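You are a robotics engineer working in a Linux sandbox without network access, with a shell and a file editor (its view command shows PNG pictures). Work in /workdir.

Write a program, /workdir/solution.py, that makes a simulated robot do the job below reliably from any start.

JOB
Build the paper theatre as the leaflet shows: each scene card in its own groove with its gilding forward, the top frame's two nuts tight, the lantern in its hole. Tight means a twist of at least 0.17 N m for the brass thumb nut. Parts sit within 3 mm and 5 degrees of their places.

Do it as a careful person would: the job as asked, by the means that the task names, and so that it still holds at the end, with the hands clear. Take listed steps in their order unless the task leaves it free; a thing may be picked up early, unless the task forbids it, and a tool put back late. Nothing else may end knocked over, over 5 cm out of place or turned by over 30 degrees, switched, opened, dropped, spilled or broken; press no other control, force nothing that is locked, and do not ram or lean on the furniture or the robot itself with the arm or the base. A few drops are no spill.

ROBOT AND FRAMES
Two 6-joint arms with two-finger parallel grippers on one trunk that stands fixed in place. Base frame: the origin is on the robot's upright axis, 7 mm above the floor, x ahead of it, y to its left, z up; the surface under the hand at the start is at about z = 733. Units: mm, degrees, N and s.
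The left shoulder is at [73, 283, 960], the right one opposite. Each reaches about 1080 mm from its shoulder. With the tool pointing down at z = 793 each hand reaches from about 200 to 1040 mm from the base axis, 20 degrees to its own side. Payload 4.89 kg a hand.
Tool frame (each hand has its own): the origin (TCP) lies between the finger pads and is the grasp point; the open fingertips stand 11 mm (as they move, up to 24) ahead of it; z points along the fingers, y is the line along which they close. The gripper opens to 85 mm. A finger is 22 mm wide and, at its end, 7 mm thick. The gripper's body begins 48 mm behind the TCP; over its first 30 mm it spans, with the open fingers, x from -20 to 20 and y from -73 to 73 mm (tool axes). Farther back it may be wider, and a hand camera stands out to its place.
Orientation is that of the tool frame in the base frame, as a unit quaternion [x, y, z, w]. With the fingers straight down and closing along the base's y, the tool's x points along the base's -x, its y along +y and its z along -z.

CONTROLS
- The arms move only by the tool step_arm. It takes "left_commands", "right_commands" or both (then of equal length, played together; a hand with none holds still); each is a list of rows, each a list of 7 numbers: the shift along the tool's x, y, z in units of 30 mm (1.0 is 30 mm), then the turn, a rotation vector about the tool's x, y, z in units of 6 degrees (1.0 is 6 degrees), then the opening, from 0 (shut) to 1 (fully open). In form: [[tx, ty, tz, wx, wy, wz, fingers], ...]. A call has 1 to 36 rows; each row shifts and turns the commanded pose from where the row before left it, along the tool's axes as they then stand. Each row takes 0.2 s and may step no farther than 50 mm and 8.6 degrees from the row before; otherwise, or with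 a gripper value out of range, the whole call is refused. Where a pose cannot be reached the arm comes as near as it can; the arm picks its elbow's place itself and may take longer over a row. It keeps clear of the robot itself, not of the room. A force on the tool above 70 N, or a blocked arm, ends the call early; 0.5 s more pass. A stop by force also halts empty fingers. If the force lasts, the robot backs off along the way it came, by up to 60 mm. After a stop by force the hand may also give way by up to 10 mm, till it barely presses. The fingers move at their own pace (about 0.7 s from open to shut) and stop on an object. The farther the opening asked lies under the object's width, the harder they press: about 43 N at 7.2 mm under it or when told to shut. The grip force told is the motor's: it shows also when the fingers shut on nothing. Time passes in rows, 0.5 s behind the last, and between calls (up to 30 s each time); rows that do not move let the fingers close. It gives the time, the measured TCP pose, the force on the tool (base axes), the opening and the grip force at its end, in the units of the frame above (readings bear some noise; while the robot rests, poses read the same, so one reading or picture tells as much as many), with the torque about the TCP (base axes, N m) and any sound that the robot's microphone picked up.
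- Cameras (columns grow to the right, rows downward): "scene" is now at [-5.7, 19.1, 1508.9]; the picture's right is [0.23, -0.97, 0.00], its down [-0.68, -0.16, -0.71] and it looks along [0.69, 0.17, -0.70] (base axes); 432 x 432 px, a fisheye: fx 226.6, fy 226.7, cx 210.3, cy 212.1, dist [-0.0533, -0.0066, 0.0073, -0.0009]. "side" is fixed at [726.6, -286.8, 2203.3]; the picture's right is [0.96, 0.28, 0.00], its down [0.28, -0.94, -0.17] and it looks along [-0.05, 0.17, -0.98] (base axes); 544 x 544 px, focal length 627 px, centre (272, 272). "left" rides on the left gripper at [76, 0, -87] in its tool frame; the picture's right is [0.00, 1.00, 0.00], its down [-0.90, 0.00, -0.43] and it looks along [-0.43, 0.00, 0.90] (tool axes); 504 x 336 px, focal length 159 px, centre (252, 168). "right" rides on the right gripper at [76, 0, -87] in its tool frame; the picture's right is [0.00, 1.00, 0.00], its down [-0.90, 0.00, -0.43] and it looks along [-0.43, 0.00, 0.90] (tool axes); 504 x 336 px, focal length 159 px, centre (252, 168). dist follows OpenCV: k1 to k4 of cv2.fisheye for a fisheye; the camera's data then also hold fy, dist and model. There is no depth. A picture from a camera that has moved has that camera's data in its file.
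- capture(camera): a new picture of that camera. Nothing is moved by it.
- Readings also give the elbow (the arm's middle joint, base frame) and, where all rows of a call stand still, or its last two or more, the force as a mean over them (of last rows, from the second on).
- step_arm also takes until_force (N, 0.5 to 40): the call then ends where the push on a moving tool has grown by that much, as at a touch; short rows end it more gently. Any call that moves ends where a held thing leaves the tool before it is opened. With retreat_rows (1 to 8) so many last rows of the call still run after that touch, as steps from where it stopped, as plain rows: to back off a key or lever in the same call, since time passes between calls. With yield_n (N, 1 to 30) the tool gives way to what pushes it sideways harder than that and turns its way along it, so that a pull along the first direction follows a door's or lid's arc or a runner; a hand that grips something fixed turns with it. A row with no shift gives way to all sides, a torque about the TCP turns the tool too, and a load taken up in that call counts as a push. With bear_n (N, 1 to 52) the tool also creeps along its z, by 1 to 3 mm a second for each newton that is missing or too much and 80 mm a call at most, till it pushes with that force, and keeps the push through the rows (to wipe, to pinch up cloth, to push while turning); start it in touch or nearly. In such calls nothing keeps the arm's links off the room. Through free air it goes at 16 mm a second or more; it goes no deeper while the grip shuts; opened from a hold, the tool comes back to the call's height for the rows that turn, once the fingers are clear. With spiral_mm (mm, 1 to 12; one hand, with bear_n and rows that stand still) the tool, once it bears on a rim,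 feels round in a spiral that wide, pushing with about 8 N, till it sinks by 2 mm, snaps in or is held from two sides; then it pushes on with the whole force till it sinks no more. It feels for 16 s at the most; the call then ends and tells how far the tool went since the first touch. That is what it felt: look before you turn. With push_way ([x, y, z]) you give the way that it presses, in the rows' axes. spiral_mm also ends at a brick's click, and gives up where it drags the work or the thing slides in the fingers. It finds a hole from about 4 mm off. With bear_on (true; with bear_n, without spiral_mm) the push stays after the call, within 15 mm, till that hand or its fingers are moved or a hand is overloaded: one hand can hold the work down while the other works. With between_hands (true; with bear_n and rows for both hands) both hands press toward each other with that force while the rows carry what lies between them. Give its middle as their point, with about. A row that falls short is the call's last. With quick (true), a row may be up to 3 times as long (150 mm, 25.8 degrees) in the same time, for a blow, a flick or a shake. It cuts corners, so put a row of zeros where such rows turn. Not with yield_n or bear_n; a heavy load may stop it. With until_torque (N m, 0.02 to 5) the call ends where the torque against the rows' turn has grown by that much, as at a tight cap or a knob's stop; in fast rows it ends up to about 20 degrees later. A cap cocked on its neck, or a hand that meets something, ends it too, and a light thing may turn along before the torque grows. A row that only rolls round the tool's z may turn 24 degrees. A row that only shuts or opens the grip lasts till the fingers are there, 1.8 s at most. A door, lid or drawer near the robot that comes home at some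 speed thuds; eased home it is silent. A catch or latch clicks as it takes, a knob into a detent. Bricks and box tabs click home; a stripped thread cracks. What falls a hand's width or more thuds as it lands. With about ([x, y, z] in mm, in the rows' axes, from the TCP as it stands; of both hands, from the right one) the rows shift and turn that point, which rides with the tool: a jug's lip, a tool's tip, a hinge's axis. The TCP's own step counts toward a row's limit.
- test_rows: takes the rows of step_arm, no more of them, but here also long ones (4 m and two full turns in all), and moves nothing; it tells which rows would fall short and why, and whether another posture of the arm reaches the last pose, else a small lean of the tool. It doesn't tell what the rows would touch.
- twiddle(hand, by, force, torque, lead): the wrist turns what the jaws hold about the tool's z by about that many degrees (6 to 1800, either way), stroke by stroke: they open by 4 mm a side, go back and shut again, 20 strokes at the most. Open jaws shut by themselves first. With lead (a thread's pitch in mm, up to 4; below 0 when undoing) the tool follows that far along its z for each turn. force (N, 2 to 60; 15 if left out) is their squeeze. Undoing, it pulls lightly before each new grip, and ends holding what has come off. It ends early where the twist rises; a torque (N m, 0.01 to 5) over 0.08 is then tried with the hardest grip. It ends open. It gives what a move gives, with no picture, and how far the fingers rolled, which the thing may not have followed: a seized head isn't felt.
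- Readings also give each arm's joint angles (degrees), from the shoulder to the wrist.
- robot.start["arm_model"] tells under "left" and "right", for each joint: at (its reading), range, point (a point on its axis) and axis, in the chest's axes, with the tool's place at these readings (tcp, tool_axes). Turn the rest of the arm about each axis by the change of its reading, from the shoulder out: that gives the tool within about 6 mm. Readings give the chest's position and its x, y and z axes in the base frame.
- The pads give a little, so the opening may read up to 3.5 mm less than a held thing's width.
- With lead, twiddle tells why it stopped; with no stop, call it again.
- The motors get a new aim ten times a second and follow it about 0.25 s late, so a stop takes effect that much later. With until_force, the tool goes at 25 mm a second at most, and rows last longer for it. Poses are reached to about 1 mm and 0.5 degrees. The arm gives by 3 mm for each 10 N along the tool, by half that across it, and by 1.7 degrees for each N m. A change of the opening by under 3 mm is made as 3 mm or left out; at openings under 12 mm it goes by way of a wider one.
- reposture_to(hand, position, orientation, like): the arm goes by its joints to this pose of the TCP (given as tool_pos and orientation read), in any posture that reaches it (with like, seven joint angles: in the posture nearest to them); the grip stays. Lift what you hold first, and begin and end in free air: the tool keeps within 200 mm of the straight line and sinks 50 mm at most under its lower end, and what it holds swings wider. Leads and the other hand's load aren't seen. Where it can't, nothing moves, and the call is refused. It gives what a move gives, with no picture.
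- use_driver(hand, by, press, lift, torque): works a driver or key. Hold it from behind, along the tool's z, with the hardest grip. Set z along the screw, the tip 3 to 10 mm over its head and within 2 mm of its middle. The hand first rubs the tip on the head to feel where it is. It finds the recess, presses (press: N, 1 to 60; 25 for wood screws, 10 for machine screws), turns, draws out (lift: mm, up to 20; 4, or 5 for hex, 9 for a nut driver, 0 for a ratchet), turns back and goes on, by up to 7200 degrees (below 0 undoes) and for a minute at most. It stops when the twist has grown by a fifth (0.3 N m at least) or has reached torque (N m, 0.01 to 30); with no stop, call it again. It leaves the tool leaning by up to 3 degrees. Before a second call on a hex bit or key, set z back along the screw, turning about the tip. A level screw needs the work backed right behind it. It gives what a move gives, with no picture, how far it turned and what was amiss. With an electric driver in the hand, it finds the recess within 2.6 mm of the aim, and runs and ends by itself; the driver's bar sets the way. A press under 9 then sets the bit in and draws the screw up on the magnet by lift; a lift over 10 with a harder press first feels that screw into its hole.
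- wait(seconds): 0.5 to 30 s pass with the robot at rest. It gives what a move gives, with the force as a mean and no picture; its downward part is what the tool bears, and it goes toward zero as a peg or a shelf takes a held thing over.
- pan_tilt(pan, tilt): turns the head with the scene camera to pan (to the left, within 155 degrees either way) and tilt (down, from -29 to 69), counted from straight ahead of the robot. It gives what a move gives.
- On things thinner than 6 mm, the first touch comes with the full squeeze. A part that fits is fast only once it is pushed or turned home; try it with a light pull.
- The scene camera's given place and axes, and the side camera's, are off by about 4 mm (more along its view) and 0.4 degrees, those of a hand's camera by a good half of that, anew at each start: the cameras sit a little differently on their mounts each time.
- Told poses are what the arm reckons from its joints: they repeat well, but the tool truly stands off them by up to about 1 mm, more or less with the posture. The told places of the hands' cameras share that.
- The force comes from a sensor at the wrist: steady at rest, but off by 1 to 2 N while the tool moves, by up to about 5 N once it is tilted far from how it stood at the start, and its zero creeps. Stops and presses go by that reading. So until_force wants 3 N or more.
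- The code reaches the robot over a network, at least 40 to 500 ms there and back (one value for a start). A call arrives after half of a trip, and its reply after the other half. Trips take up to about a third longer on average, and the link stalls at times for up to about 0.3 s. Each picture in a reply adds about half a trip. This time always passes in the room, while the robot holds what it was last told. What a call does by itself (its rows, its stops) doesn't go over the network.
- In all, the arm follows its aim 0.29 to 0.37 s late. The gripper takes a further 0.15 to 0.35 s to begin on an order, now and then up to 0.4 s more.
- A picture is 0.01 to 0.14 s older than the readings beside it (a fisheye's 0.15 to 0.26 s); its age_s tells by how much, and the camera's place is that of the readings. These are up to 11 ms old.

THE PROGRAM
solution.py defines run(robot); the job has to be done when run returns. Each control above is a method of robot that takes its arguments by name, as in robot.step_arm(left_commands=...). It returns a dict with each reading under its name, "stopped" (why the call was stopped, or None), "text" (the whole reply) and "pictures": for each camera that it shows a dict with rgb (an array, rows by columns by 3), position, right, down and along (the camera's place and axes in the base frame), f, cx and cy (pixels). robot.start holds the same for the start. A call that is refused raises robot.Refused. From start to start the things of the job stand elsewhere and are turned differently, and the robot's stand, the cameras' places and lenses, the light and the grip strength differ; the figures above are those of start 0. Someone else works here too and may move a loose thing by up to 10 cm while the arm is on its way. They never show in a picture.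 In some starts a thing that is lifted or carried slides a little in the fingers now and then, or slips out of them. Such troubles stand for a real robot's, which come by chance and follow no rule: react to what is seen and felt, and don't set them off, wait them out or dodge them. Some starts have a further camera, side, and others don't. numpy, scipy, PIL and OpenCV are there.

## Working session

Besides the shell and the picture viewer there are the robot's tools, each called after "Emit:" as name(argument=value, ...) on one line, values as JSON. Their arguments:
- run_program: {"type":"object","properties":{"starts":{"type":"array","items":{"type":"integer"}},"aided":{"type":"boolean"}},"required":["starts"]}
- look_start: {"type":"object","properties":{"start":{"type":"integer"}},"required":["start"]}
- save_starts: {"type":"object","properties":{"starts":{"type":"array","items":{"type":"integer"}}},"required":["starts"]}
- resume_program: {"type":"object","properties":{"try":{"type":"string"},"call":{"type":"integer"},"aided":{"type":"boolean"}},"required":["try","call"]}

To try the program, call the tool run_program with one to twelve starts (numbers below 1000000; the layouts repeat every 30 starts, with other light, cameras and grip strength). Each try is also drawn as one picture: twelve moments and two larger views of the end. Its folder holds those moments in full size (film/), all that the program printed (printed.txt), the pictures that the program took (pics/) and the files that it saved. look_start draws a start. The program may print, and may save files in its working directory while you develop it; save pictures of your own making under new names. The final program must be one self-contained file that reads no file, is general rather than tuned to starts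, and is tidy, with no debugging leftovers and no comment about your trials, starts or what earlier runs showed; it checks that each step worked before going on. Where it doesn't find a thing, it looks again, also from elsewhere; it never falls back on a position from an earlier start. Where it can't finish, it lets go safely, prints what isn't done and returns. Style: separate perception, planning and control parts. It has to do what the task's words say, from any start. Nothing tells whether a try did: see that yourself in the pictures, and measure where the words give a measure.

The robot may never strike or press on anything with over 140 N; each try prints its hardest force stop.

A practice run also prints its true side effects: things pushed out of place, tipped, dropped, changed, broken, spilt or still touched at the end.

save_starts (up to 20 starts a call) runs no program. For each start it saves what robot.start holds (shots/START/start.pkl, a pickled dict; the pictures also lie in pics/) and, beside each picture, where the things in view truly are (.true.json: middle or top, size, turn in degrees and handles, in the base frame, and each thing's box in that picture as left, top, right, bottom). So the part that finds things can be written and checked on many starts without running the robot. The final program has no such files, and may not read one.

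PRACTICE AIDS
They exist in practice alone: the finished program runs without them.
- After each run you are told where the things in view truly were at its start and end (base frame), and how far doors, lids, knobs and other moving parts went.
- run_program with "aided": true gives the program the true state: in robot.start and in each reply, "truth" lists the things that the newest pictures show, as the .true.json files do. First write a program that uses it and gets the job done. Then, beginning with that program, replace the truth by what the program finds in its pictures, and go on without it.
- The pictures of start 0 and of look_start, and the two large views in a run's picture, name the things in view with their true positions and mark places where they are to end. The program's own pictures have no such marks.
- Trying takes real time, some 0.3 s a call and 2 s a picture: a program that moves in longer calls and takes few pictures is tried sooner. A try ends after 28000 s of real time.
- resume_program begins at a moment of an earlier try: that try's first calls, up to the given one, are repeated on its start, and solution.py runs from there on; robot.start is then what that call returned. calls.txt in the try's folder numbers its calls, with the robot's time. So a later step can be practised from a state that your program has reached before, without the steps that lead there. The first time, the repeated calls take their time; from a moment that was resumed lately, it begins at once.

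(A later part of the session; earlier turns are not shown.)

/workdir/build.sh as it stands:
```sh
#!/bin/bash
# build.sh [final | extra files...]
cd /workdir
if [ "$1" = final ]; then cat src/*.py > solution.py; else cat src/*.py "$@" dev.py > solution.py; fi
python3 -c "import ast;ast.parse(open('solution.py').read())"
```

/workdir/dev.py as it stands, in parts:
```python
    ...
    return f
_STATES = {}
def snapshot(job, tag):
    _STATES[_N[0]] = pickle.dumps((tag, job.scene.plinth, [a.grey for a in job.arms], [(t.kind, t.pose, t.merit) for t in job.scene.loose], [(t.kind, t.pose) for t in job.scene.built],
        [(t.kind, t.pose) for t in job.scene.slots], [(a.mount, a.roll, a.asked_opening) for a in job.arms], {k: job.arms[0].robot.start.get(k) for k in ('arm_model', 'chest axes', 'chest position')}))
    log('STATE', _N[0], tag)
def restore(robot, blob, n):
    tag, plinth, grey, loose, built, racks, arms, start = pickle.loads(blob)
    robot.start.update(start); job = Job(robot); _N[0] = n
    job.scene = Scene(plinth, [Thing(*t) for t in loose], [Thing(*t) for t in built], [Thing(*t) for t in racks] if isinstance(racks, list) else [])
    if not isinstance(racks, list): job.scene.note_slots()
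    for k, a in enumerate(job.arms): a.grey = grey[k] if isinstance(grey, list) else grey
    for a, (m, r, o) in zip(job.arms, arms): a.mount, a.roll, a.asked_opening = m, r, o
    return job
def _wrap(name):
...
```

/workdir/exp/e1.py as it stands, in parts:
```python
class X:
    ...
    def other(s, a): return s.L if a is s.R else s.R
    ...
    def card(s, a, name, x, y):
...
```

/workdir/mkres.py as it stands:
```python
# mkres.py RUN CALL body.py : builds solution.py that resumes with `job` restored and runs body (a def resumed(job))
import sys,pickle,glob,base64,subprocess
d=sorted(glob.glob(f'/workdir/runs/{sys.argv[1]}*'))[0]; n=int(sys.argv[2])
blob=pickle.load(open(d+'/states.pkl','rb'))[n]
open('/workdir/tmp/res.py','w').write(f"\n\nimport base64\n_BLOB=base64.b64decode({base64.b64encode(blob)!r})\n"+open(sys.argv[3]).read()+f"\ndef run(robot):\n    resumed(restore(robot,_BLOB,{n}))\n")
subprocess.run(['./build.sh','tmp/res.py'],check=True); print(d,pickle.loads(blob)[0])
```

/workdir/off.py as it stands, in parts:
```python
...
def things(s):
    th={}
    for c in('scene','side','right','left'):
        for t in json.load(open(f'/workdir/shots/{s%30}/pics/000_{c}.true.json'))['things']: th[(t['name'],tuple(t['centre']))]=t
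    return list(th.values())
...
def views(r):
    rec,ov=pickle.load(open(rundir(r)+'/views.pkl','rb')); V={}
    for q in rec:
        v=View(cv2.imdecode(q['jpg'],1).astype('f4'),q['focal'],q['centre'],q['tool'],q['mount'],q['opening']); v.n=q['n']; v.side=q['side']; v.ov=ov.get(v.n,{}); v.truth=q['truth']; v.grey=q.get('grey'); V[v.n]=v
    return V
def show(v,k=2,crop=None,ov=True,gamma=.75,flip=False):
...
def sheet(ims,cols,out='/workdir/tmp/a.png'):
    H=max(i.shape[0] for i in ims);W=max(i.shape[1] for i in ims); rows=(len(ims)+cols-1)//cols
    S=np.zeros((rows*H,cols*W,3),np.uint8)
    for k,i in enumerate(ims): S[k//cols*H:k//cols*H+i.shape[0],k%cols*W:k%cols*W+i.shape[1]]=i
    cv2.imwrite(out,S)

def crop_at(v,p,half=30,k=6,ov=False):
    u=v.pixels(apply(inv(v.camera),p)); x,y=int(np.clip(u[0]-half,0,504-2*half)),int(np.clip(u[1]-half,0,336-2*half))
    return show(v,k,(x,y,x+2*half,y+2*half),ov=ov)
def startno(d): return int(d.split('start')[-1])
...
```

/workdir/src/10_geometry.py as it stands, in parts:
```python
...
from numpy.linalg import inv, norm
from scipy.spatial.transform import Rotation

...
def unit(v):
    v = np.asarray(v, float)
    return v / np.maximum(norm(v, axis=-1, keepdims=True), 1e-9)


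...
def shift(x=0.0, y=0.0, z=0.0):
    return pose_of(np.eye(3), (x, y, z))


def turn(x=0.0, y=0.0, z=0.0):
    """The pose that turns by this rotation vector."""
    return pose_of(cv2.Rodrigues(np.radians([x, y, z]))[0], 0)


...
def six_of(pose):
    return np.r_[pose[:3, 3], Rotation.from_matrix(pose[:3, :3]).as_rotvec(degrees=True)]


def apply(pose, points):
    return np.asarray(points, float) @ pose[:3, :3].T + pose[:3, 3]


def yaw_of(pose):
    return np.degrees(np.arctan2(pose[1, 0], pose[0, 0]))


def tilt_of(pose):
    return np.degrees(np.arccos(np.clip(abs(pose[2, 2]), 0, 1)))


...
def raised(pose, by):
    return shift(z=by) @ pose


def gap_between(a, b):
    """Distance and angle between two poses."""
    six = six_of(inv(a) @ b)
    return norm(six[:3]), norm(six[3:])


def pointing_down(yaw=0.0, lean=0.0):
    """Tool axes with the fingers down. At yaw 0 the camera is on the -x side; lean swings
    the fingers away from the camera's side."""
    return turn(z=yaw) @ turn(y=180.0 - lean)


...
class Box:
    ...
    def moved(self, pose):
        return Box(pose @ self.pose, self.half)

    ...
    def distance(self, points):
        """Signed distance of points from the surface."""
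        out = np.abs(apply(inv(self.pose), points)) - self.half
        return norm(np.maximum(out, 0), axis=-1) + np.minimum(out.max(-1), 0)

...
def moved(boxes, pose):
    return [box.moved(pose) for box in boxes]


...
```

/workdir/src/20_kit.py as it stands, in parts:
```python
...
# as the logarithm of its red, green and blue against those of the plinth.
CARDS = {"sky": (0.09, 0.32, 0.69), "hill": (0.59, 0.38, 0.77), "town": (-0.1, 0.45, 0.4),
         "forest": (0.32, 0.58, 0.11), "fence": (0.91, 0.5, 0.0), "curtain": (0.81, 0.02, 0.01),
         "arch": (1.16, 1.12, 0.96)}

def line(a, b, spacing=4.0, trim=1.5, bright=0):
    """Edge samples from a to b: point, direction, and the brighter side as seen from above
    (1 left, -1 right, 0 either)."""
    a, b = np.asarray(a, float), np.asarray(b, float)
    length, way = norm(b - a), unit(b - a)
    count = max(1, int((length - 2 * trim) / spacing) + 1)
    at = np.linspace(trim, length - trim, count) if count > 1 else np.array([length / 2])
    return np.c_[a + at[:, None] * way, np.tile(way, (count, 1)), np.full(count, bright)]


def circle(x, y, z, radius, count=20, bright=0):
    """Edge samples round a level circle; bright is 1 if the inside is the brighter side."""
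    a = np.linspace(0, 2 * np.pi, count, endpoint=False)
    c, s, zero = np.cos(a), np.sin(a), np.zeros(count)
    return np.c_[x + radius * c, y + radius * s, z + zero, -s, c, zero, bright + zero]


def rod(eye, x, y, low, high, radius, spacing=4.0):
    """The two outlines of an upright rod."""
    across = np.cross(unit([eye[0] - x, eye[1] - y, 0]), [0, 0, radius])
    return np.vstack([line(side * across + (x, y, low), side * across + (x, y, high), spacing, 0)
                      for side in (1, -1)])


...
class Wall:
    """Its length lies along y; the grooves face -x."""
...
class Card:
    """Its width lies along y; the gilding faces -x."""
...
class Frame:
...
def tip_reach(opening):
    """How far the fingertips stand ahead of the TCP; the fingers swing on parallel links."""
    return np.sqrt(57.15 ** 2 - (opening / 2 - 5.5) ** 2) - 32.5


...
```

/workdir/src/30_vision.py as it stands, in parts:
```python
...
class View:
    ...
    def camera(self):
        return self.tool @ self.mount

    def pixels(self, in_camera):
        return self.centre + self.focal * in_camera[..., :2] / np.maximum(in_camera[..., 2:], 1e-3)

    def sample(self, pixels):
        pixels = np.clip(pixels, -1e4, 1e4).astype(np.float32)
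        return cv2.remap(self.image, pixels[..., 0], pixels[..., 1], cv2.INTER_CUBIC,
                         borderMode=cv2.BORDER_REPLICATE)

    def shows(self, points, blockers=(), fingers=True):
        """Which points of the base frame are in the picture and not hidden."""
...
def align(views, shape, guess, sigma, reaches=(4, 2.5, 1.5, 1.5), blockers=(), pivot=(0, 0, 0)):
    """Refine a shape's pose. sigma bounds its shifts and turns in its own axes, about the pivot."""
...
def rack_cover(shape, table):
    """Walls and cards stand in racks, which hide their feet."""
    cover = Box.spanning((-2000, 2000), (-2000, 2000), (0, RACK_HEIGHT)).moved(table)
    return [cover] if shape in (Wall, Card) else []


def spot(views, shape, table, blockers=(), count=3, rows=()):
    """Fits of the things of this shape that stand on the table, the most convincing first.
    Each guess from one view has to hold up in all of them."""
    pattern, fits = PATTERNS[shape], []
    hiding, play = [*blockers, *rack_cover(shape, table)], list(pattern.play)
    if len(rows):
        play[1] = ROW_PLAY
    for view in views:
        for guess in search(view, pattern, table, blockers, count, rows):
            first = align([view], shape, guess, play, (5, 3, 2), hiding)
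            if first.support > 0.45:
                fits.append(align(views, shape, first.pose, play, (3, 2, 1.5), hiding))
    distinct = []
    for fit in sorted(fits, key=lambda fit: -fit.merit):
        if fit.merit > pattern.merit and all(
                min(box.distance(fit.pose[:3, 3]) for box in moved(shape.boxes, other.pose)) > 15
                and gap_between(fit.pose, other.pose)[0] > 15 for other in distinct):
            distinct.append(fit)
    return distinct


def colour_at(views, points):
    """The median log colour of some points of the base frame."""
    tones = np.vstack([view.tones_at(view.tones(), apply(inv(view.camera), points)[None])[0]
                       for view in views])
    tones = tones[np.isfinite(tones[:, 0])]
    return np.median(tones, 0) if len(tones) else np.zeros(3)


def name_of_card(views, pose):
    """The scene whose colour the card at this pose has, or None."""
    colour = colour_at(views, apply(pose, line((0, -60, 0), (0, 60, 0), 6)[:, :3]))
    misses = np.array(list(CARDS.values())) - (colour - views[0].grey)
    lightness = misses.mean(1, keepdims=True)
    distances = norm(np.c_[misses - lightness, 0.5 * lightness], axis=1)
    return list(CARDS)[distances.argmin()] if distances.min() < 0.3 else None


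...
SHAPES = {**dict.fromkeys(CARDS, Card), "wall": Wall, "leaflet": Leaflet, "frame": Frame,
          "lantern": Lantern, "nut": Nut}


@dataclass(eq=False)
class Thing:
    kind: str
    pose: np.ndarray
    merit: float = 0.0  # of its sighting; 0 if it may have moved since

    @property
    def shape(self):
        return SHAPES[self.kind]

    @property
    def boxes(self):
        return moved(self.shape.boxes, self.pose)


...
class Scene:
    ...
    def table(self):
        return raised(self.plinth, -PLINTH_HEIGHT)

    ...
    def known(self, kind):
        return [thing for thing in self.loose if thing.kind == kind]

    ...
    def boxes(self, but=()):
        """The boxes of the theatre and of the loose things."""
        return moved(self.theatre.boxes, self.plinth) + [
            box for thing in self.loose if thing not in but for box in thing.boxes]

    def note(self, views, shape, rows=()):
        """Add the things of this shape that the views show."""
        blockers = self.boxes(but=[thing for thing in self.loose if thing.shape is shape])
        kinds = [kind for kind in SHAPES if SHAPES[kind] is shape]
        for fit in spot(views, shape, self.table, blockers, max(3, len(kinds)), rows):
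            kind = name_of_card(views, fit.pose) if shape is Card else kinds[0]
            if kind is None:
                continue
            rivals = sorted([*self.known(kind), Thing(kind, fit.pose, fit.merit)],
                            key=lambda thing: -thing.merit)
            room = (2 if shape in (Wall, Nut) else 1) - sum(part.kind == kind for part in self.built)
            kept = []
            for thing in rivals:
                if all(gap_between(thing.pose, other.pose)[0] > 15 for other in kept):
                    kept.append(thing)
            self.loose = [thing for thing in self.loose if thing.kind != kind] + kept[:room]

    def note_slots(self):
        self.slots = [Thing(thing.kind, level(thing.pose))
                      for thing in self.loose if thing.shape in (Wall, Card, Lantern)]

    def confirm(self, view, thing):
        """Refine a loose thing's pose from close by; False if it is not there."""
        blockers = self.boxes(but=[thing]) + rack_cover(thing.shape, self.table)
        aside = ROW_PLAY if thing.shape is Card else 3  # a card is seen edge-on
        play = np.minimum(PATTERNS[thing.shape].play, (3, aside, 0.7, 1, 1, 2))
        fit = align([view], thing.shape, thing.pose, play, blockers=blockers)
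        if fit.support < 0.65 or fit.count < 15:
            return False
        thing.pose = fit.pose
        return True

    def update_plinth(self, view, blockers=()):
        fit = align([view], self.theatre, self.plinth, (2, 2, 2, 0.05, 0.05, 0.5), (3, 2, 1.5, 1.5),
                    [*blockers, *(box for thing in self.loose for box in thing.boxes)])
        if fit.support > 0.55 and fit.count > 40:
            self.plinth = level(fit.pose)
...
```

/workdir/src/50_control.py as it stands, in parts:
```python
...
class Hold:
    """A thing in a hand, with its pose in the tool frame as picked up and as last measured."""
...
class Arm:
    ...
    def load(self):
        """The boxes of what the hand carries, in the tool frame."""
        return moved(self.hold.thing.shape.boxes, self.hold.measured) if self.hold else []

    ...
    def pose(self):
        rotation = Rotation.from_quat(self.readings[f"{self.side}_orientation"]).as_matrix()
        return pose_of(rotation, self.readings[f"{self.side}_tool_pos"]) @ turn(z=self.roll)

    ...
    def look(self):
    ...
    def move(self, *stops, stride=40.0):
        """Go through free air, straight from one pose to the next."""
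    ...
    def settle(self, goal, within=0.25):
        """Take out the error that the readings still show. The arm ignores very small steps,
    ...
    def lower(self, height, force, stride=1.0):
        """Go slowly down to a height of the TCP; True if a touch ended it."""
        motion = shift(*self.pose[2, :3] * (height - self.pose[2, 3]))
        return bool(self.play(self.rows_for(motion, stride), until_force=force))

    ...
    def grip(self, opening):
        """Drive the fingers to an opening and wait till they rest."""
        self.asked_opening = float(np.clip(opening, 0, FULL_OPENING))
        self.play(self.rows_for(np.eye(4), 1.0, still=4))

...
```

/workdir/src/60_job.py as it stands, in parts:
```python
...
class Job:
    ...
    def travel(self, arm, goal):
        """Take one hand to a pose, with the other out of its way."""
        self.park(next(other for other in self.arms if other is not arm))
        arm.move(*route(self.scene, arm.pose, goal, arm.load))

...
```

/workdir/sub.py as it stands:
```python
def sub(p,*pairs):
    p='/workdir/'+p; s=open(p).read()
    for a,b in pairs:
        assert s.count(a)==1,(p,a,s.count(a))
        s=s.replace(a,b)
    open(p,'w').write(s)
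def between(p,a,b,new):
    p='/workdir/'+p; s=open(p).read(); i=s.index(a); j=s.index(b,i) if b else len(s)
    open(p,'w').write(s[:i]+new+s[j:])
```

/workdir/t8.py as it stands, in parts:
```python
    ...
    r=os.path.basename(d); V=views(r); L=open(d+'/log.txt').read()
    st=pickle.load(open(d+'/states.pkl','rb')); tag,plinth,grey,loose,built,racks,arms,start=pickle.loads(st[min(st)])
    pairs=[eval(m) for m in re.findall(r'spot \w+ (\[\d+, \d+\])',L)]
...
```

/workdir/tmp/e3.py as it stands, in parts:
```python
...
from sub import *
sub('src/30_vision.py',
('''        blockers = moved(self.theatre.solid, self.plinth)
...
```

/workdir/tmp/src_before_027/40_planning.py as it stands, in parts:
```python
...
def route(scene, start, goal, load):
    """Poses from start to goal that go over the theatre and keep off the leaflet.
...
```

View /workdir/tmp/a.png

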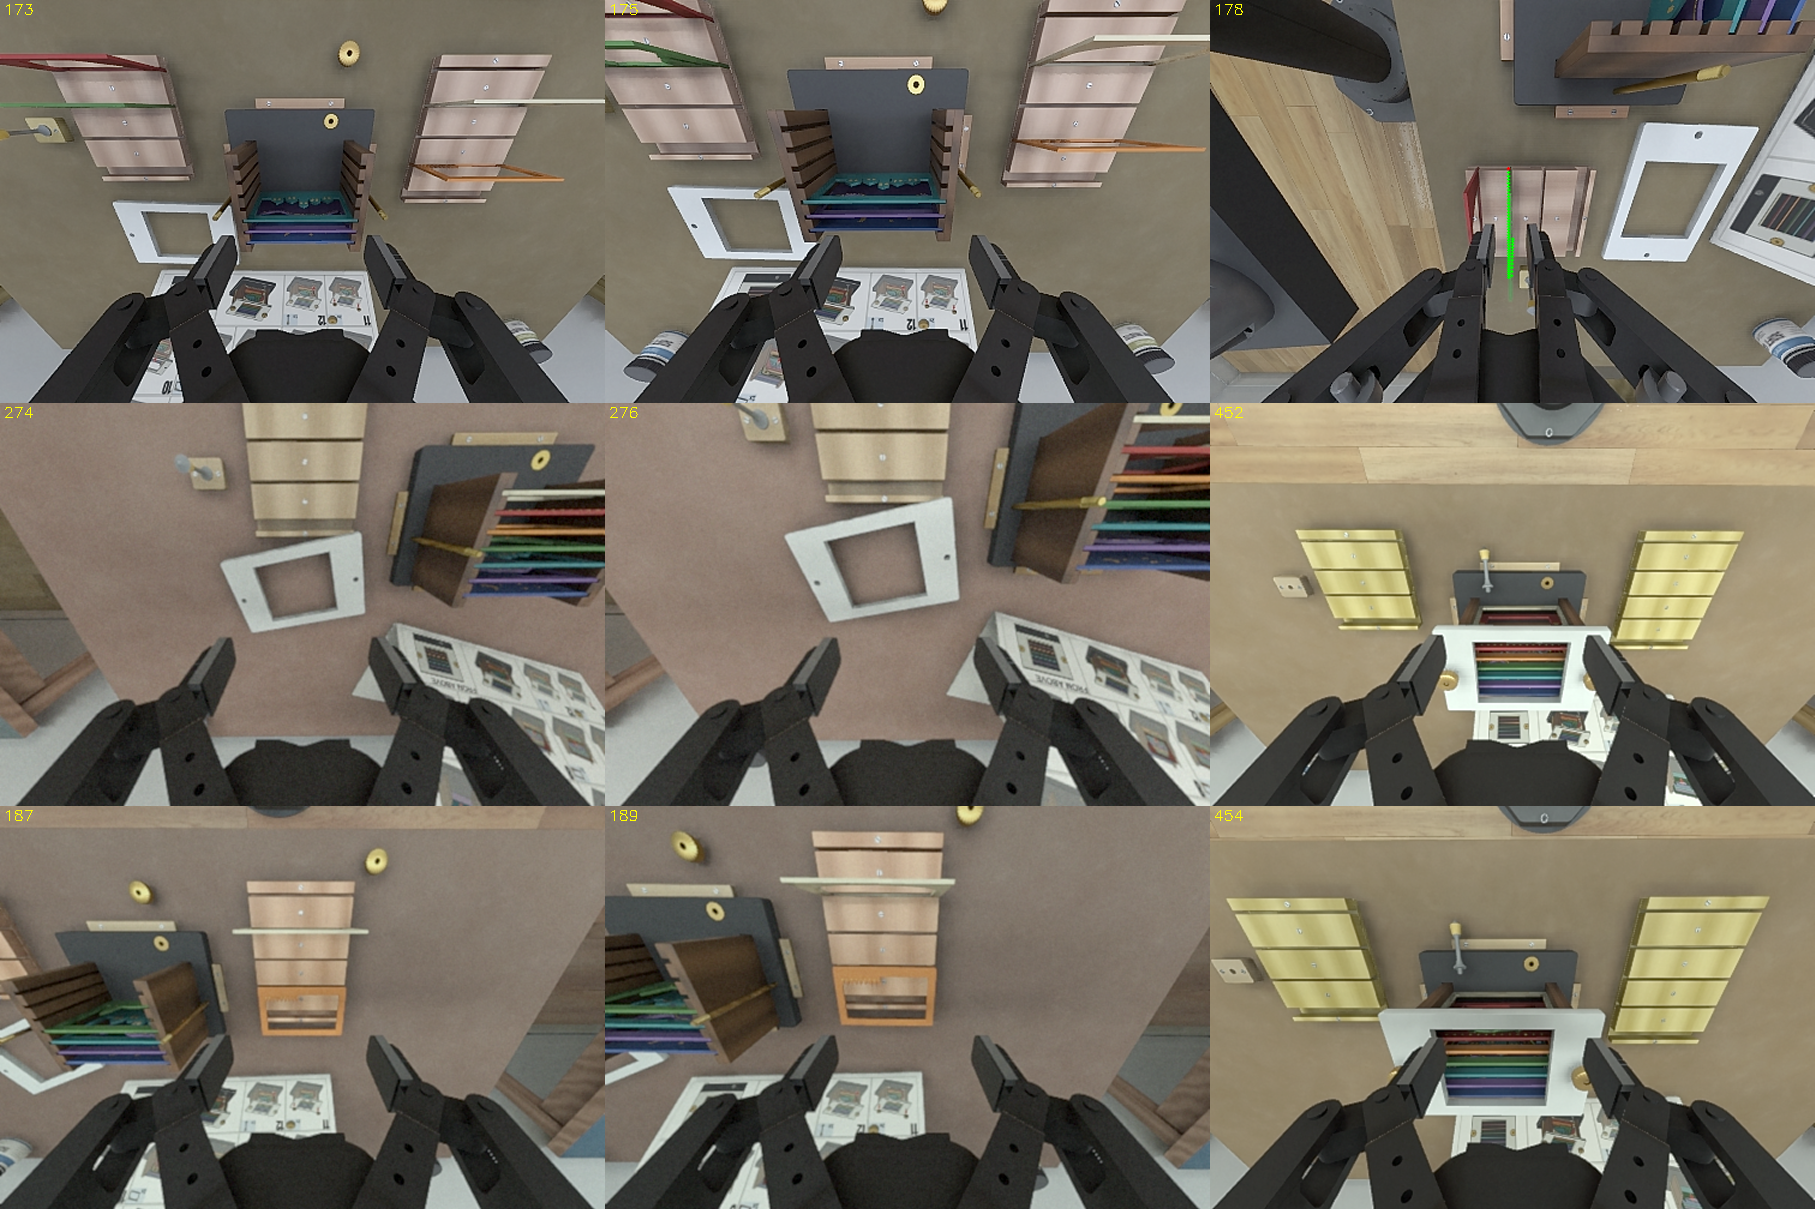

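```bash
cd /workdir && grep "spot" runs/028_start23/log.txt | head -3 | cut -c1-250; grep -h "spot Card" runs/02[78]*/log.txt | grep -E "\[[0-9]+, [0-9]+, " | sed 's/\[[^]]*\]//g; s/spot Card//; s/  */ /g' | paste - - | cut -c1-100; cat > tmp/q.py <<'E'
from off import *
for d in sorted(glob.glob('runs/02[78]*')):
    r=os.path.basename(d); V=views(r); s=startno(d); T={t['name'].split()[0]:t for t in things(s)}; out=[]
    st=pickle.load(open(d+'/states.pkl','rb')); tag,plinth,grey,loose,built,racks,arms,start=pickle.loads(st[min(st)])
    for i,h in enumerate(('right','left')):
        a=[v for v in V.values() if v.side==h and v.n<24 and v.n>4 and tilt_of(v.tool)<5][:4]
        for v in a: v.mount=arms[i][0]; v.tool=v.tool@turn(z=arms[i][1]); v.grey=grey[i]
        TT={t['name'].split()[0]:t for v in a for t in (v.truth['things'] if isinstance(v.truth,dict) else v.truth)}
        for k in (('sky','forest','curtain'),('hill','town','fence','arch'))[i]:
            P=shift(*TT[k]['centre'])@turn(z=yaw_of(plinth))@shift(z=43)
            f=align(a,Card,P,(2,.6,.7,.2,2.5,.5),(3,2,1.5),rack_cover(Card,raised(plinth,-18)))
            c=colour_at(a,apply(f.pose,line((0,-60,0),(0,60,0),6)[:,:3]))-grey[i]
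            m=np.array(list(CARDS.values()))-c; l=m.mean(1,keepdims=True); D=norm(np.c_[m-l,.5*l],axis=1); j=list(CARDS).index(k)
            out.append(f'{k[:3]} {f.merit:.0f} {D[j]:.2f}/{np.delete(D,j).min():.2f}')
    print(r[-7:],*out,sep='|')
E
./py tmp/q.py
```

```text
   spot Plinth [3] [ 598.37 -136.34] 259;
   spot Wall [6, 8, 10, 12] [ 572.87 -369.77] 651;
   spot Card [6, 8, 10, 12] [ 522.9  -364.62] 414; [ 447.63 -356.96] 336; [ 488.09 -361.07] 252; [ 377.26 -349.54] 50; [ 358.29 -348.17] 40;
 425; 298; 276; 80;	 452; 360; 348; 342; 116;
 458; 309; 282; 96;	 429; 348; 345; 288; 88; 68;
 405; 336; 312; 56;	 406; 378; 299; 253;
 454; 340; 332; 60; 40;	 416; 378; 344; 338; 36;
 462; 328; 227; 94;	 418; 372; 337; 299; 84;
 414; 366; 295; 36;	 418; 356; 345; 334; 34; 32;
 415; 320; 299; 56;	 410; 368; 359; 345; 66; 33;
 460; 372; 333; 70; 52;	 418; 364; 358; 348;
 414; 336; 252; 50; 40;	 414; 372; 354; 270; 52;
 416; 334; 324; 80;	 418; 366; 343; 214; 110; 32;
 452; 316; 303; 84;	 418; 365; 358; 341; 66;
 416; 306; 297;	 394; 382; 372; 348; 56; 31;
 443; 318; 307; 64;	 408; 364; 358; 273; 50;
 458; 336; 317;	 409; 368; 358; 346; 35;
 453; 337; 324; 54; 40;	 418; 394; 362; 346;
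 451; 321; 320; 90;	 413; 370; 345; 326;
 452; 327; 322; 47; 44; 37;	 406; 376; 368; 346; 54;
 464; 320; 296; 92; 58;	 403; 370; 352; 345;
start11|sky 429 0.08/0.31|for 272 0.03/0.48|cur 302 0.04/0.38|hil 452 0.07/0.35|tow 348 0.10/0.33|fen 364 0.08/0.33|arc 334 0.04/0.42
start14|sky 458 0.12/0.29|for 286 0.04/0.46|cur 307 0.03/0.36|hil 429 0.13/0.41|tow 348 0.14/0.26|fen 346 0.04/0.40|arc 288 0.04/0.41
start17|sky 405 0.10/0.26|for 310 0.09/0.42|cur 336 0.17/0.24|hil 404 0.06/0.42|tow 251 0.18/0.27|fen 378 0.11/0.46|arc 301 0.03/0.46
start18|sky 454 0.03/0.33|for 338 0.03/0.46|cur 334 0.00/0.37|hil 416 0.07/0.39|tow 344 0.14/0.27|fen 376 0.03/0.39|arc 336 0.01/0.44
start19|sky 460 0.09/0.30|for 320 0.06/0.45|cur 328 0.07/0.30|hil 418 0.05/0.40|tow 299 0.18/0.29|fen 376 0.11/0.47|arc 337 0.02/0.43
start20|sky 414 0.10/0.29|for 366 0.01/0.45|cur 295 0.12/0.27|hil 418 0.06/0.40|tow 345 0.16/0.33|fen 343 0.09/0.44|arc 334 0.03/0.45
start21|sky 415 0.10/0.29|for 320 0.06/0.44|cur 299 0.08/0.37|hil 404 0.06/0.38|tow 345 0.15/0.29|fen 364 0.11/0.40|arc 333 0.04/0.42
start22|sky 458 0.05/0.32|for 372 0.06/0.45|cur 331 0.10/0.33|hil 418 0.05/0.40|tow 348 0.15/0.34|fen 360 0.11/0.39|arc 340 0.04/0.47
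start23|sky 414 0.06/0.32|for 414 0.06/0.47|cur 334 0.05/0.34|hil 416 0.06/0.37|tow 269 0.14/0.30|fen 372 0.02/0.39|arc 354 0.03/0.42
start24|sky 414 0.10/0.31|for 324 0.04/0.48|cur 334 0.09/0.30|hil 418 0.10/0.39|tow 301 0.11/0.30|fen 358 0.08/0.37|arc 343 0.04/0.41
start25|sky 452 0.10/0.29|for 316 0.04/0.45|cur 307 0.10/0.30|hil 418 0.10/0.39|tow 341 0.12/0.30|fen 358 0.12/0.38|arc 341 0.04/0.41
start26|sky 418 0.04/0.32|for 300 0.09/0.53|cur 297 0.07/0.40|hil 386 0.07/0.40|tow 348 0.16/0.34|fen 372 0.06/0.40|arc 396 0.02/0.45
start27|sky 443 0.03/0.34|for 318 0.07/0.49|cur 313 0.11/0.33|hil 408 0.08/0.41|tow 263 0.15/0.32|fen 360 0.09/0.44|arc 362 0.06/0.40
start28|sky 456 0.09/0.28|for 316 0.07/0.39|cur 336 0.07/0.32|hil 409 0.05/0.40|tow 346 0.13/0.31|fen 360 0.06/0.38|arc 368 0.03/0.47
start29|sky 453 0.09/0.28|for 324 0.03/0.47|cur 337 0.02/0.39|hil 420 0.09/0.38|tow 346 0.08/0.31|fen 362 0.05/0.34|arc 360 0.06/0.41
start30|sky 451 0.12/0.26|for 316 0.04/0.48|cur 323 0.06/0.33|hil 411 0.12/0.42|tow 345 0.10/0.29|fen 370 0.08/0.33|arc 370 0.03/0.43
start31|sky 450 0.09/0.29|for 314 0.04/0.44|cur 326 0.07/0.31|hil 408 0.05/0.38|tow 342 0.18/0.30|fen 370 0.09/0.38|arc 326 0.01/0.44
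start32|sky 462 0.09/0.28|for 318 0.05/0.44|cur 296 0.09/0.32|hil 399 0.07/0.40|tow 343 0.21/0.33|fen 357 0.11/0.38|arc 352 0.08/0.51
```

```bash
cd /workdir && grep -h "bear_n" runs/02[0178]*/log.txt | grep -o "w=[0-9.]* F=\[[^]]*\]" | tr -d '[]' | sed 's/w=//; s/F=//' | awk '{h=sqrt($2*$2+$3*$3); printf "%d %.0f\n", ($1>5?($1>15.5?($1>20?24:17):14):3), h}' | sort -n -k1 -k2 | uniq -c | tr '\n' ';' | sed 's/  */ /g'; cat > tmp/q.py <<'E'
from off import *
C={k:[] for k in CARDS}
for d in sorted(glob.glob('runs/02[78]*')):
    r=os.path.basename(d); V=views(r)
    st=pickle.load(open(d+'/states.pkl','rb')); tag,plinth,grey,loose,built,racks,arms,start=pickle.loads(st[min(st)])
    for i,h in enumerate(('right','left')):
        a=[v for v in V.values() if v.side==h and v.n<24 and v.n>4 and tilt_of(v.tool)<5][:4]
        for v in a: v.mount=arms[i][0]; v.tool=v.tool@turn(z=arms[i][1]); v.grey=grey[i]
        for k,p,m in loose:
            if k in (('sky','forest','curtain'),('hill','town','fence','arch'))[i]:
                C[k].append(colour_at(a,apply(p,line((0,-60,0),(0,60,0),6)[:,:3]))-grey[i])
for k in C: c=np.array(C[k]); print(k,c.mean(0),(c-c.mean(1,keepdims=True)).std(0),c.mean(1).std().round(2))
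Y=views('027_start20'); Z=views('026_start10'); print(list(Z))
def tr(v,w): return [t for t in (v.truth['things'] if isinstance(v.truth,dict) else v.truth) if w in t['name']]
print(tr(Y[454],'lantern'))
ims=[crop_at(Y[k],tr(Y[k],'lantern')[0]['centre'],35,6) for k in (452,454,457,459)]
U=views('028_start30'); k=[k for k in U if k>419][1]; ims.append(show(U[k],4,(200,130,305,235),ov=False))
k=[k for k in U if 23<U[k].opening<26 and k>300][1]; ims.append(show(U[k],4,(200,150,305,255),ov=False))
sheet(ims,3)
E
./py tmp/q.py
```

```text
 7 3 0; 5 3 1; 4 3 2; 3 3 3; 1 3 4; 1 3 7; 20 14 0; 64 14 1; 11 14 2; 2 14 3; 8 17 0; 19 17 1; 11 24 0; 36 24 1; 12 24 2; 2 24 3; 1 24 4;sky [0.14 0.3  0.64] [0.02 0.01 0.03] 0.05
hill [0.57 0.37 0.68] [0.01 0.02 0.02] 0.05
town [0.13 0.67 0.65] [0.06 0.03 0.04] 0.13
forest [0.28 0.55 0.09] [0.02 0.02 0.03] 0.05
fence [0.97 0.58 0.09] [0.03 0.03 0.05] 0.06
curtain [0.84 0.09 0.02] [0.04 0.03 0.04] 0.05
arch [1.14 1.09 0.93] [0.01 0.01 0.01] 0.07
[427, 436, 439, 441, 444, 459, 462, 464, 467, 482, 485, 487, 490, 500, 503, 505, 508, 520, 522, 524, 526, 528]
[{'name': 'toy street lantern', 'centre': [603.0, -128.0, 759.0], 'size': [15.0, 15.0, 67.0], 'yaw': 124.0, 'tilt': 116, 'foot_top_z': [734.0, 783.0]}]
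```

View /workdir/tmp/a.png

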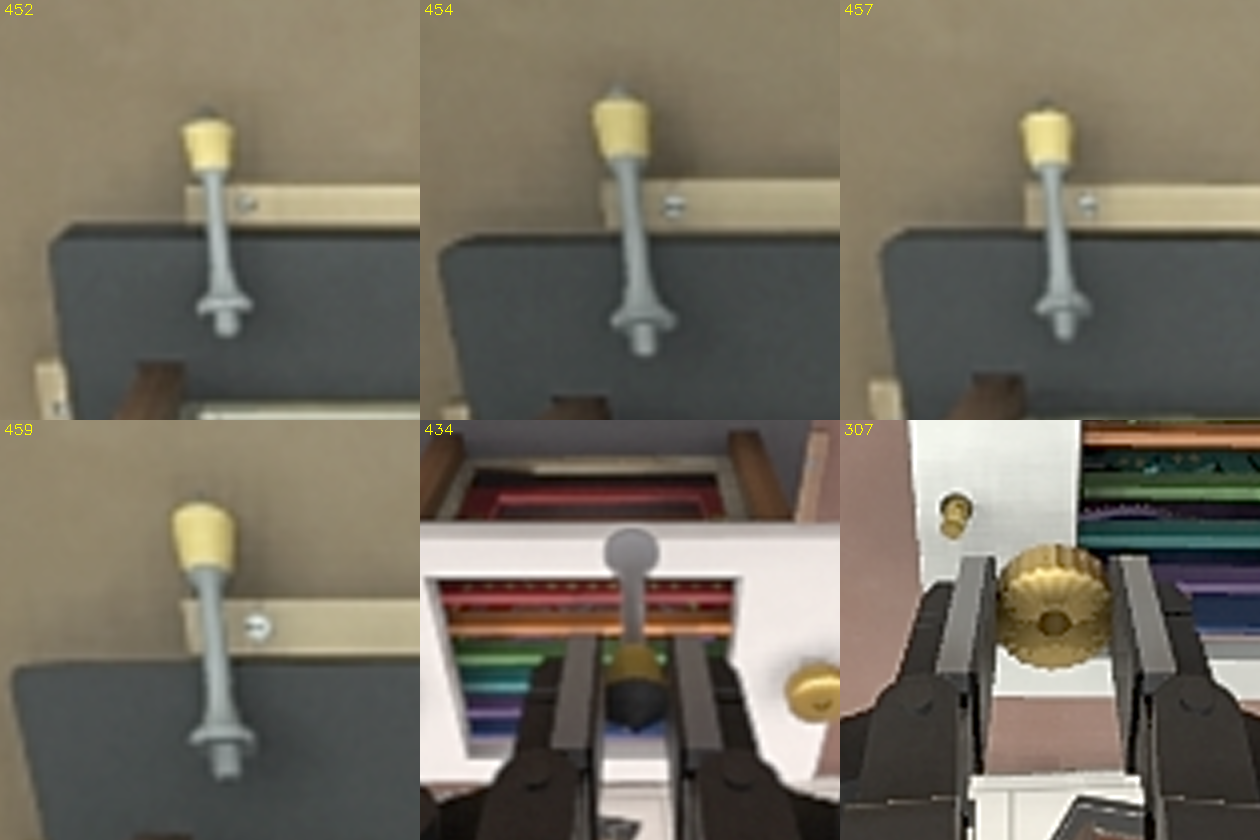

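```bash
cd /workdir && cat > tmp/ed.py <<'E'
from sub import *
sub('src/10_geometry.py',("from scipy.spatial","from scipy.optimize import linear_sum_assignment\nfrom scipy.spatial"))
between('src/20_kit.py','CARDS = {"sky"','\n\n\ndef line(','''CARDS = {"sky": (0.14, 0.3, 0.64), "hill": (0.57, 0.37, 0.68), "town": (0.1, 0.64, 0.62),
         "forest": (0.28, 0.55, 0.09), "fence": (0.97, 0.58, 0.09), "curtain": (0.84, 0.09, 0.02),
         "arch": (1.14, 1.09, 0.93)}''')
between('src/30_vision.py',"    distinct = []\n","def colour_at",'''    distinct = []
    for fit in sorted(fits, key=lambda fit: -fit.merit):
        taken = [box for other in distinct for box in moved(shape.boxes, other.pose)]
        if fit.merit > pattern.merit and all(box.distance(fit.pose[:3, 3]) > 15 for box in taken):
            distinct.append(fit)
    return [max((align(views, shape, fit.pose @ shift(aside), play, (2, 1.5, 1.5), hiding)
                 for aside in (0, 2.5, -2.5)),  # a thin part's one edge is easily taken for the other
                key=lambda fit: fit.merit) for fit in distinct]


''')
between('src/30_vision.py',"def name_of_card(","# =====",'''def name_cards(colours, names):
    """Match cards by their colours with these names; gives (number of the card, name)."""
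    misses = np.reshape(colours, (-1, 1, 3)) - [CARDS[name] for name in names]
    lightness = misses.mean(2, keepdims=True)
    distances = norm(np.dstack([misses - lightness, 0.5 * lightness]), axis=2)
    pairs = zip(*linear_sum_assignment(np.minimum(distances, 0.3) ** 2))
    return [(card, names[name]) for card, name in pairs if distances[card, name] < 0.3]


''')
sub('src/30_vision.py',("0 if it may have moved since\n","0 if it has to be looked at again\n    colour: np.ndarray = None  # a card's, as in CARDS\n"))
between('src/30_vision.py',"    def note(self","    def note_slots",'''    def note(self, views, shape, rows=()):
        """Add the things of this shape that the views show, and keep the best sightings."""
        old = [thing for thing in self.loose if thing.shape is shape]
        wanted = [kind for kind in KIT if SHAPES[kind] is shape]
        for part in self.built:
            if part.shape is shape:
                wanted.remove(part.kind)
        new = []
        for fit in spot(views, shape, self.table, self.boxes(but=old), max(3, len(wanted)), rows):
            thing = Thing(wanted[0], fit.pose, fit.merit)
            if shape is Card:
                top = apply(fit.pose, line((0, -60, 0), (0, 60, 0), 6)[:, :3])
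                thing.colour = colour_at(views, top) - views[0].grey
                thing.merit *= fit.spread[1] < 0.4 and fit.merit > 40 * len(views)
            new.append(thing)
        kept = []
        for thing in sorted(new + old, key=lambda thing: -thing.merit):
            if all(gap_between(thing.pose, other.pose)[0] > 15 for other in kept):
                kept.append(thing)
        if shape is Card:
            kept = self.named(kept, wanted)
        self.loose = [thing for thing in self.loose if thing not in old] + kept[:len(wanted)]

    @staticmethod
    def named(cards, names):
        """Those of the cards that the names fit; well seen cards have the first choice."""
        named = []
        for sure in (True, False):
            group = [card for card in cards if bool(card.merit) == sure]
            left = [name for name in names if all(card.kind != name for card in named)]
            for number, name in name_cards([card.colour for card in group], left) if left else ():
                group[number].kind = name
                named.append(group[number])
        return named

''')
sub('src/30_vision.py',('''          "lantern": Lantern, "nut": Nut}
''','''          "lantern": Lantern, "nut": Nut}
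KIT = [*SHAPES, "wall", "nut"]
'''))
E
./py tmp/ed.py; python3 - <<'E'
import pickle,numpy as np
d=pickle.load(open('/workdir/shots/0/start.pkl','rb'))
for s in('left','right'): print(d['arm_model'][s]['at'],d['arm_model'][s]['range'])
E
cat exp/drop.py
```

```text
[-5.59, 9.3, 0.0, 89.6, 98.91, 89.85, -5.66] [[-170.0, 170.0], [-95.0, 112.0], [0.0, 0.0], [2.0, 164.0], [-66.0, 273.0], [-170.0, 170.0], [-175.0, 175.0]]
[2.64, 18.8, 0.0, 83.27, 102.1, 90.0, 2.67] [[-170.0, 170.0], [-95.0, 112.0], [0.0, 0.0], [2.0, 164.0], [-66.0, 273.0], [-170.0, 170.0], [-175.0, 175.0]]
def resumed(job):
    scene = job.scene
    seats = facing_robot([shift(*LANTERN_HOLE, LANTERN_HEIGHT - LANTERN_PEG)])
    near = scene.known('lantern')[0].pose[:3, 3]
    for h in (12, 20, 30, 40, 50):
        GRIPS[Lantern].lift = h
        thing = job.locate('lantern', near); plan = plan_transfer(job.arms, scene, thing, seats); arm = plan.arm
        job.pick(thing, plan); arm.hold = None; arm.grip(19); arm.move(raised(arm.pose, 40)); arm.grip(85)
        x, y = apply(inv(scene.plinth), near)[:2]
        job.look_from(arm, x, y, 150); T = _REC[-1]['truth']; T = T['things'] if isinstance(T, dict) else T
        t = [t for t in T if 'lantern' in t['name']]; print(h, t)
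        if not t or t[0]['tilt'] > 20:
            for p in ((x - 20, y, 190), (x + 20, y + 30, 160), (x + 40, y - 20, 110), (x + 30, y - 20, 70)): job.look_from(arm, *p)
            break
```

```bash
cd /workdir && cat > tmp/q.py <<'E'
from off import *
best={}
for d in sorted(glob.glob('runs/028*')):
    r=os.path.basename(d); V=views(r)
    for v in V.values():
        if not v.truth or v.n<24: continue
        T=v.truth['things'] if isinstance(v.truth,dict) else v.truth
        P={t['name'].split()[0]:shift(*t['centre'])@turn(z=t['yaw']+90)@shift(z=43) for t in T if 'card' in t['name'] and t['tilt']<5}
        W=[Wall.boxes[0].moved(shift(*t['centre'])@turn(z=t['yaw'])@shift(z=48)) for t in T if 'wall' in t['name']]
        W+=[b.moved(shift(*t['centre'])@turn(z=t['yaw']+90)@shift(z=4)) for t in T if 'frame' in t['name'] for b in Frame.boxes]
        for k,p in P.items():
            pts=apply(p,[(0,y,z) for y in(-60,-20,20,60) for z in(-10,-35,-60)])
            s=v.shows(pts,W+[Card.boxes[0].moved(q) for j,q in P.items() if j!=k])
            if s.all():
                a=cv2.contourArea(cv2.convexHull(v.pixels(apply(inv(v.camera),pts)).astype('f4')))
                if a>best.get(k,(0,))[0]: best[k]=(a,v,p,r)
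ims=[]
X=views('028_start32'); best['flat']=(0,X[189],shift(736,142,754)@turn(z=4)@turn(y=90)@shift(z=43),'')
for k,(a,v,p,r) in best.items():
    y,z=np.meshgrid(np.arange(75,-75,-.5),np.arange(8,-94,-.5)); px=v.pixels(apply(inv(v.camera)@p,np.dstack([0*y,y,z])))
    im=np.clip(v.sample(px),0,255)[...,::-1].astype('u1').copy(); print(k,a,r,v.n,apply(inv(p),v.camera[:3,3]))
    for yy in range(-70,71,10):
        for zz in range(0,-91,-10): im[(8-zz)*2,(75-yy)*2]=(0,0,0)
    ims.append(im)
sheet(ims,4)
E
./py tmp/q.py
```

```text
sky 888.1261025298154 028_start22 84 [-56.64  31.86 175.67]
hill 1329.686622769339 028_start30 34 [ -39.27 -166.78  129.41]
town 1266.803851517383 028_start23 175 [-76.85  30.57 162.23]
forest 1246.468862976064 028_start32 208 [-150.02    0.05  186.7 ]
fence 2194.9671275268774 028_start31 34 [ -85.18 -168.39  125.31]
curtain 641.4751660496695 028_start24 188 [-56.15   1.09 201.9 ]
arch 1385.2187947700731 028_start32 275 [ 43.09 -86.47 173.78]
flat 0  189 [-244.81   30.79 -142.37]
```

View /workdir/tmp/a.png

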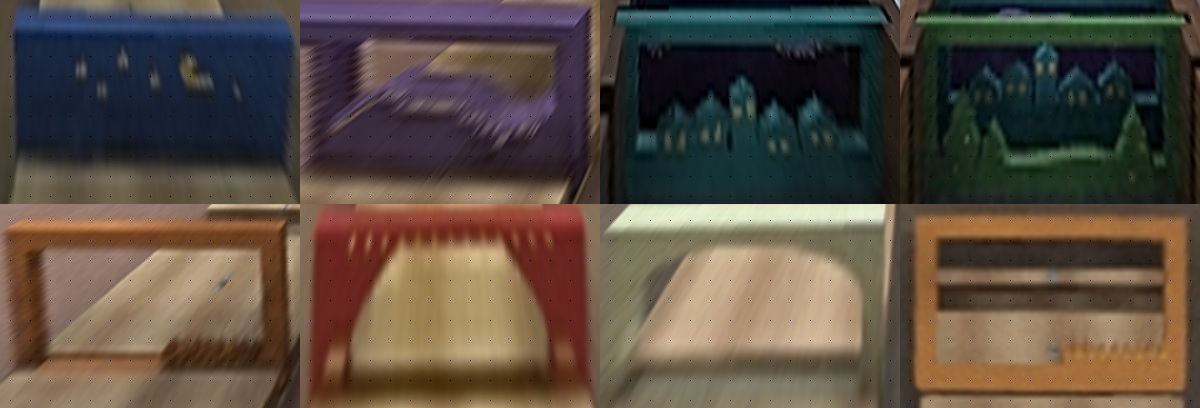

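```bash
cd /workdir && cat > tmp/ed.py <<'E'
from sub import *
sub('dev.py',("(t.kind, t.pose, t.merit) for t in job.scene.loose","(t.kind, t.pose, t.merit, t.colour) for t in job.scene.loose"),
("    if not isinstance(racks, list): job.scene.note_slots()\n","    if not isinstance(racks, list): job.scene.note_slots()\n    for t in job.scene.loose:\n        if t.colour is None and t.kind in CARDS: t.colour = np.array(CARDS[t.kind])\n"),
("_STATES = {}\n","_STATES = {}\ndef true(word):\n    T = _REC[-1]['truth']; T = T['things'] if isinstance(T, dict) else T\n    return [(t['centre'], t['yaw'], t['tilt']) for t in T if word in t['name']]\n"))
E
./py tmp/ed.py; cat > exp/pinch.py <<'E'
def resumed(job):
    scene = job.scene; arm = job.arms[1]
    card = shift(736,142,754) @ turn(z=4) @ turn(y=90) @ shift(z=43)
    print('table', scene.table[2,3], 'leaflet', six_of(inv(scene.plinth) @ scene.known('leaflet')[0].pose))
    L = 55
    grasp = shift(4, 61.5, -24) @ pointing_down(0, L) @ shift(11, 0, -tip_reach(11))
    goal = card @ grasp
    arm.grip(29); job.travel(arm, raised(goal, 45)); arm.look()
    arm.move(raised(goal, 12)); arm.settle(raised(goal, 12), .6)
    t = arm.lower(goal[2,3], 3, 0.5); print('touch', t, arm.pose[2,3]-goal[2,3], arm.readings['left_wrist_force'])
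    arm.grip(0); print('w', arm.opening, arm.pose[2,3]-goal[2,3], arm.readings['left_wrist_force'])
    arm.move(raised(arm.pose, 40), stride=6); arm.look(); print(arm.opening, true('fence'))
    held = inv(grasp); arm.hold = Hold(Thing('fence', card), held, held)
    up = scene.plinth @ shift(-100, 60, 230)
    job.travel(arm, up @ grasp); v = arm.look(); print(arm.opening, true('fence'), apply(arm.pose @ held, (0,0,-43)))
    other = job.arms[0]; other.grip(22)
    g2 = shift(0, -15, -12) @ pointing_down(90) @ shift(z=-tip_reach(3))
    other.move(*route(scene, other.pose, raised(up @ g2, 45), [])); other.look()
    other.move(raised(up @ g2, 20)); print(other.lower((up @ g2)[2,3], 5, 2.5), other.pose[:3,3] - (up @ g2)[:3,3])
    other.grip(0); print(other.opening, other.readings['right_wrist_force'])
    arm.hold = None; arm.grip(21); arm.move(arm.pose @ shift(z=-50), stride=10); arm.look(); other.look(); print(other.opening, true('fence'), apply(other.pose @ inv(g2), (0,0,-43)))
E
python3 mkres.py 028_start32 175 exp/pinch.py
```

```text
/workdir/runs/028_start32 ('fit_card', 'fence')
```

Emit:
resume_program(try="028_start32", call=184, aided=true)

```text
start 32: the program ran to its end; ended at 443 s after 20 calls; force stops 0; side effects: pt fence is still touched; picture: runs/029_start32/film.png
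truly, at the start (base frame, mm): grooved wall middle [740.0, 140.0, 787.0], turned -176.0 degrees; grooved wall middle [731.0, -331.0, 787.0], turned -176.0 degrees; sky scene card middle [682.0, -334.0, 782.0], turned -86.0 degrees; hill scene card middle [653.0, 135.0, 782.0], turned -86.0 degrees; town scene card middle [573.0, 130.0, 782.0], turned -86.0 degrees; forest scene card middle [643.0, -337.0, 782.0], turned -86.0 degrees; fence scene card middle [691.0, 137.0, 782.0], turned -86.0 degrees; curtain scene card middle [604.0, -339.0, 782.0], turned -86.0 degrees; arch scene card middle [612.0, 132.0, 782.0], turned -86.0 degrees; top frame middle [871.0, -354.0, 738.0], turned -63.0 degrees; toy street lantern middle [680.0, -455.0, 772.0], turned -86.0 degrees; brass thumb nut middle [583.0, -76.0, 741.0], turned -114.0 degrees; brass thumb nut middle [531.0, 218.0, 741.0], turned 111.0 degrees; theatre plinth middle [718.0, -97.0, 798.0], turned -86.0 degrees; fibre paste jar lid middle [1093.0, 449.0, 796.0], turned -82.0 degrees
truly, at the end (base frame, mm): grooved wall middle [729.0, -26.0, 792.0], turned -86.0 degrees; grooved wall middle [738.0, -164.0, 792.0], turned 94.0 degrees; sky scene card middle [781.0, -92.0, 795.0], turned -86.0 degrees; hill scene card middle [765.0, -94.0, 795.0], turned -86.0 degrees; town scene card middle [750.0, -95.0, 795.0], turned -86.0 degrees; forest scene card middle [734.0, -95.0, 795.0], turned -86.0 degrees; fence scene card middle [613.0, -45.0, 937.0], turned -86.0 degrees; curtain scene card middle [604.0, -339.0, 782.0], turned -86.0 degrees; arch scene card middle [612.0, 132.0, 782.0], turned -86.0 degrees; top frame middle [871.0, -354.0, 738.0], turned -63.0 degrees; toy street lantern middle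 [680.0, -455.0, 772.0], turned -86.0 degrees; brass thumb nut middle [583.0, -76.0, 741.0], turned -114.0 degrees; brass thumb nut middle [531.0, 218.0, 741.0], turned 111.0 degrees; theatre plinth middle [717.0, -97.0, 798.0], turned -86.0 degrees; leaflet middle [1000.0, 9.0, 866.0], turned -84.0 degrees
table 733.6220647459085 leaflet [193.48  82.31 -16.08   0.01   1.23   2.43]
touch False 0.9985613084148781 [0.8, 1.6, 0.4]
w 10.0 1.1985613084149236 [2.7, 0.2, 1.8]
10.0 [([735.0, 141.0, 793.0], -87.0, 90)]
10.0 [([614.0, -45.0, 937.0], -86.0, 1)] [613.92 -44.11 937.61]
False [-0.39  0.08  0.57]
3.2 [0.8, 0.2, -0.1]
2.8 [([613.0, -45.0, 937.0], -86.0, 0)] [613.09 -43.43 939.09]
```

```bash
cd /workdir && cat > tmp/q.py <<'E'
from off import *
Y=views('027_start20'); vs=[Y[k] for k in (452,454,457,459)]
class L:
    boxes=[]; 
    @staticmethod
    def edges(eye): return np.vstack([rod(eye,0,0,-48,-26,2.3,2),rod(eye,0,0,-10,-8,7.2,1),rod(eye,0,0,-19,-16,6,1),rod(eye,0,0,-66,-63,3,1)]+[c[unit(c[:,:2])@unit(eye[:2])>.5] for c in (circle(0,0,-7,7.5),)])
best=max((align(vs,L,shift(603,-128,759)@turn(z=yaw)@turn(y=116)@shift(z=33.5),(3,3,3,8,8,.01),(4,3,2,1.5),pivot=(0,0,-33)) for yaw in range(170,205,5)),key=lambda f:f.merit)
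print(best.support,best.values,apply(best.pose,(0,0,-33.5)),best.pose[:3,2]); ims=[]
for v in vs:
    eye=apply(inv(best.pose),v.camera[:3,3]); a=np.cross(unit([*eye[:2],0]),[0,0,1])
    r,z=np.meshgrid(np.arange(-15,15,.1),np.arange(5,-75,-.1)); px=v.pixels(apply(inv(v.camera)@best.pose,r[...,None]*a+z[...,None]*[0,0,1]))
    im=np.clip(v.sample(px),0,255)[...,::-1].astype('u1').copy(); print(eye)
    for yy in range(-10,11,5):
        for zz in range(0,-71,-5): im[(5-zz)*10-1:(5-zz)*10+1,(15+yy)*10-1:(15+yy)*10+1]=(0,0,255)
    ims.append(im)
sheet(ims,4)
for z in(-13,-38): print(colour_at(vs,apply(best.pose,[(0,0,z+k) for k in(-3,0,3)]))-vs[0].grey)
E
./py tmp/q.py
```

```text
0.7725118483412322 [ 2.04  0.92  0.46  1.77  2.23 -0.  ] [ 603.7  -128.79  756.98] [-0.86 -0.2  -0.47]
[-273.43  -50.7  -104.6 ]
[-225.45  -75.54 -128.21]
[-257.46  -56.16 -132.17]
[-211.57  -81.92 -157.02]
[1.17 1.04 0.59]
[0.72 0.71 0.69]
```

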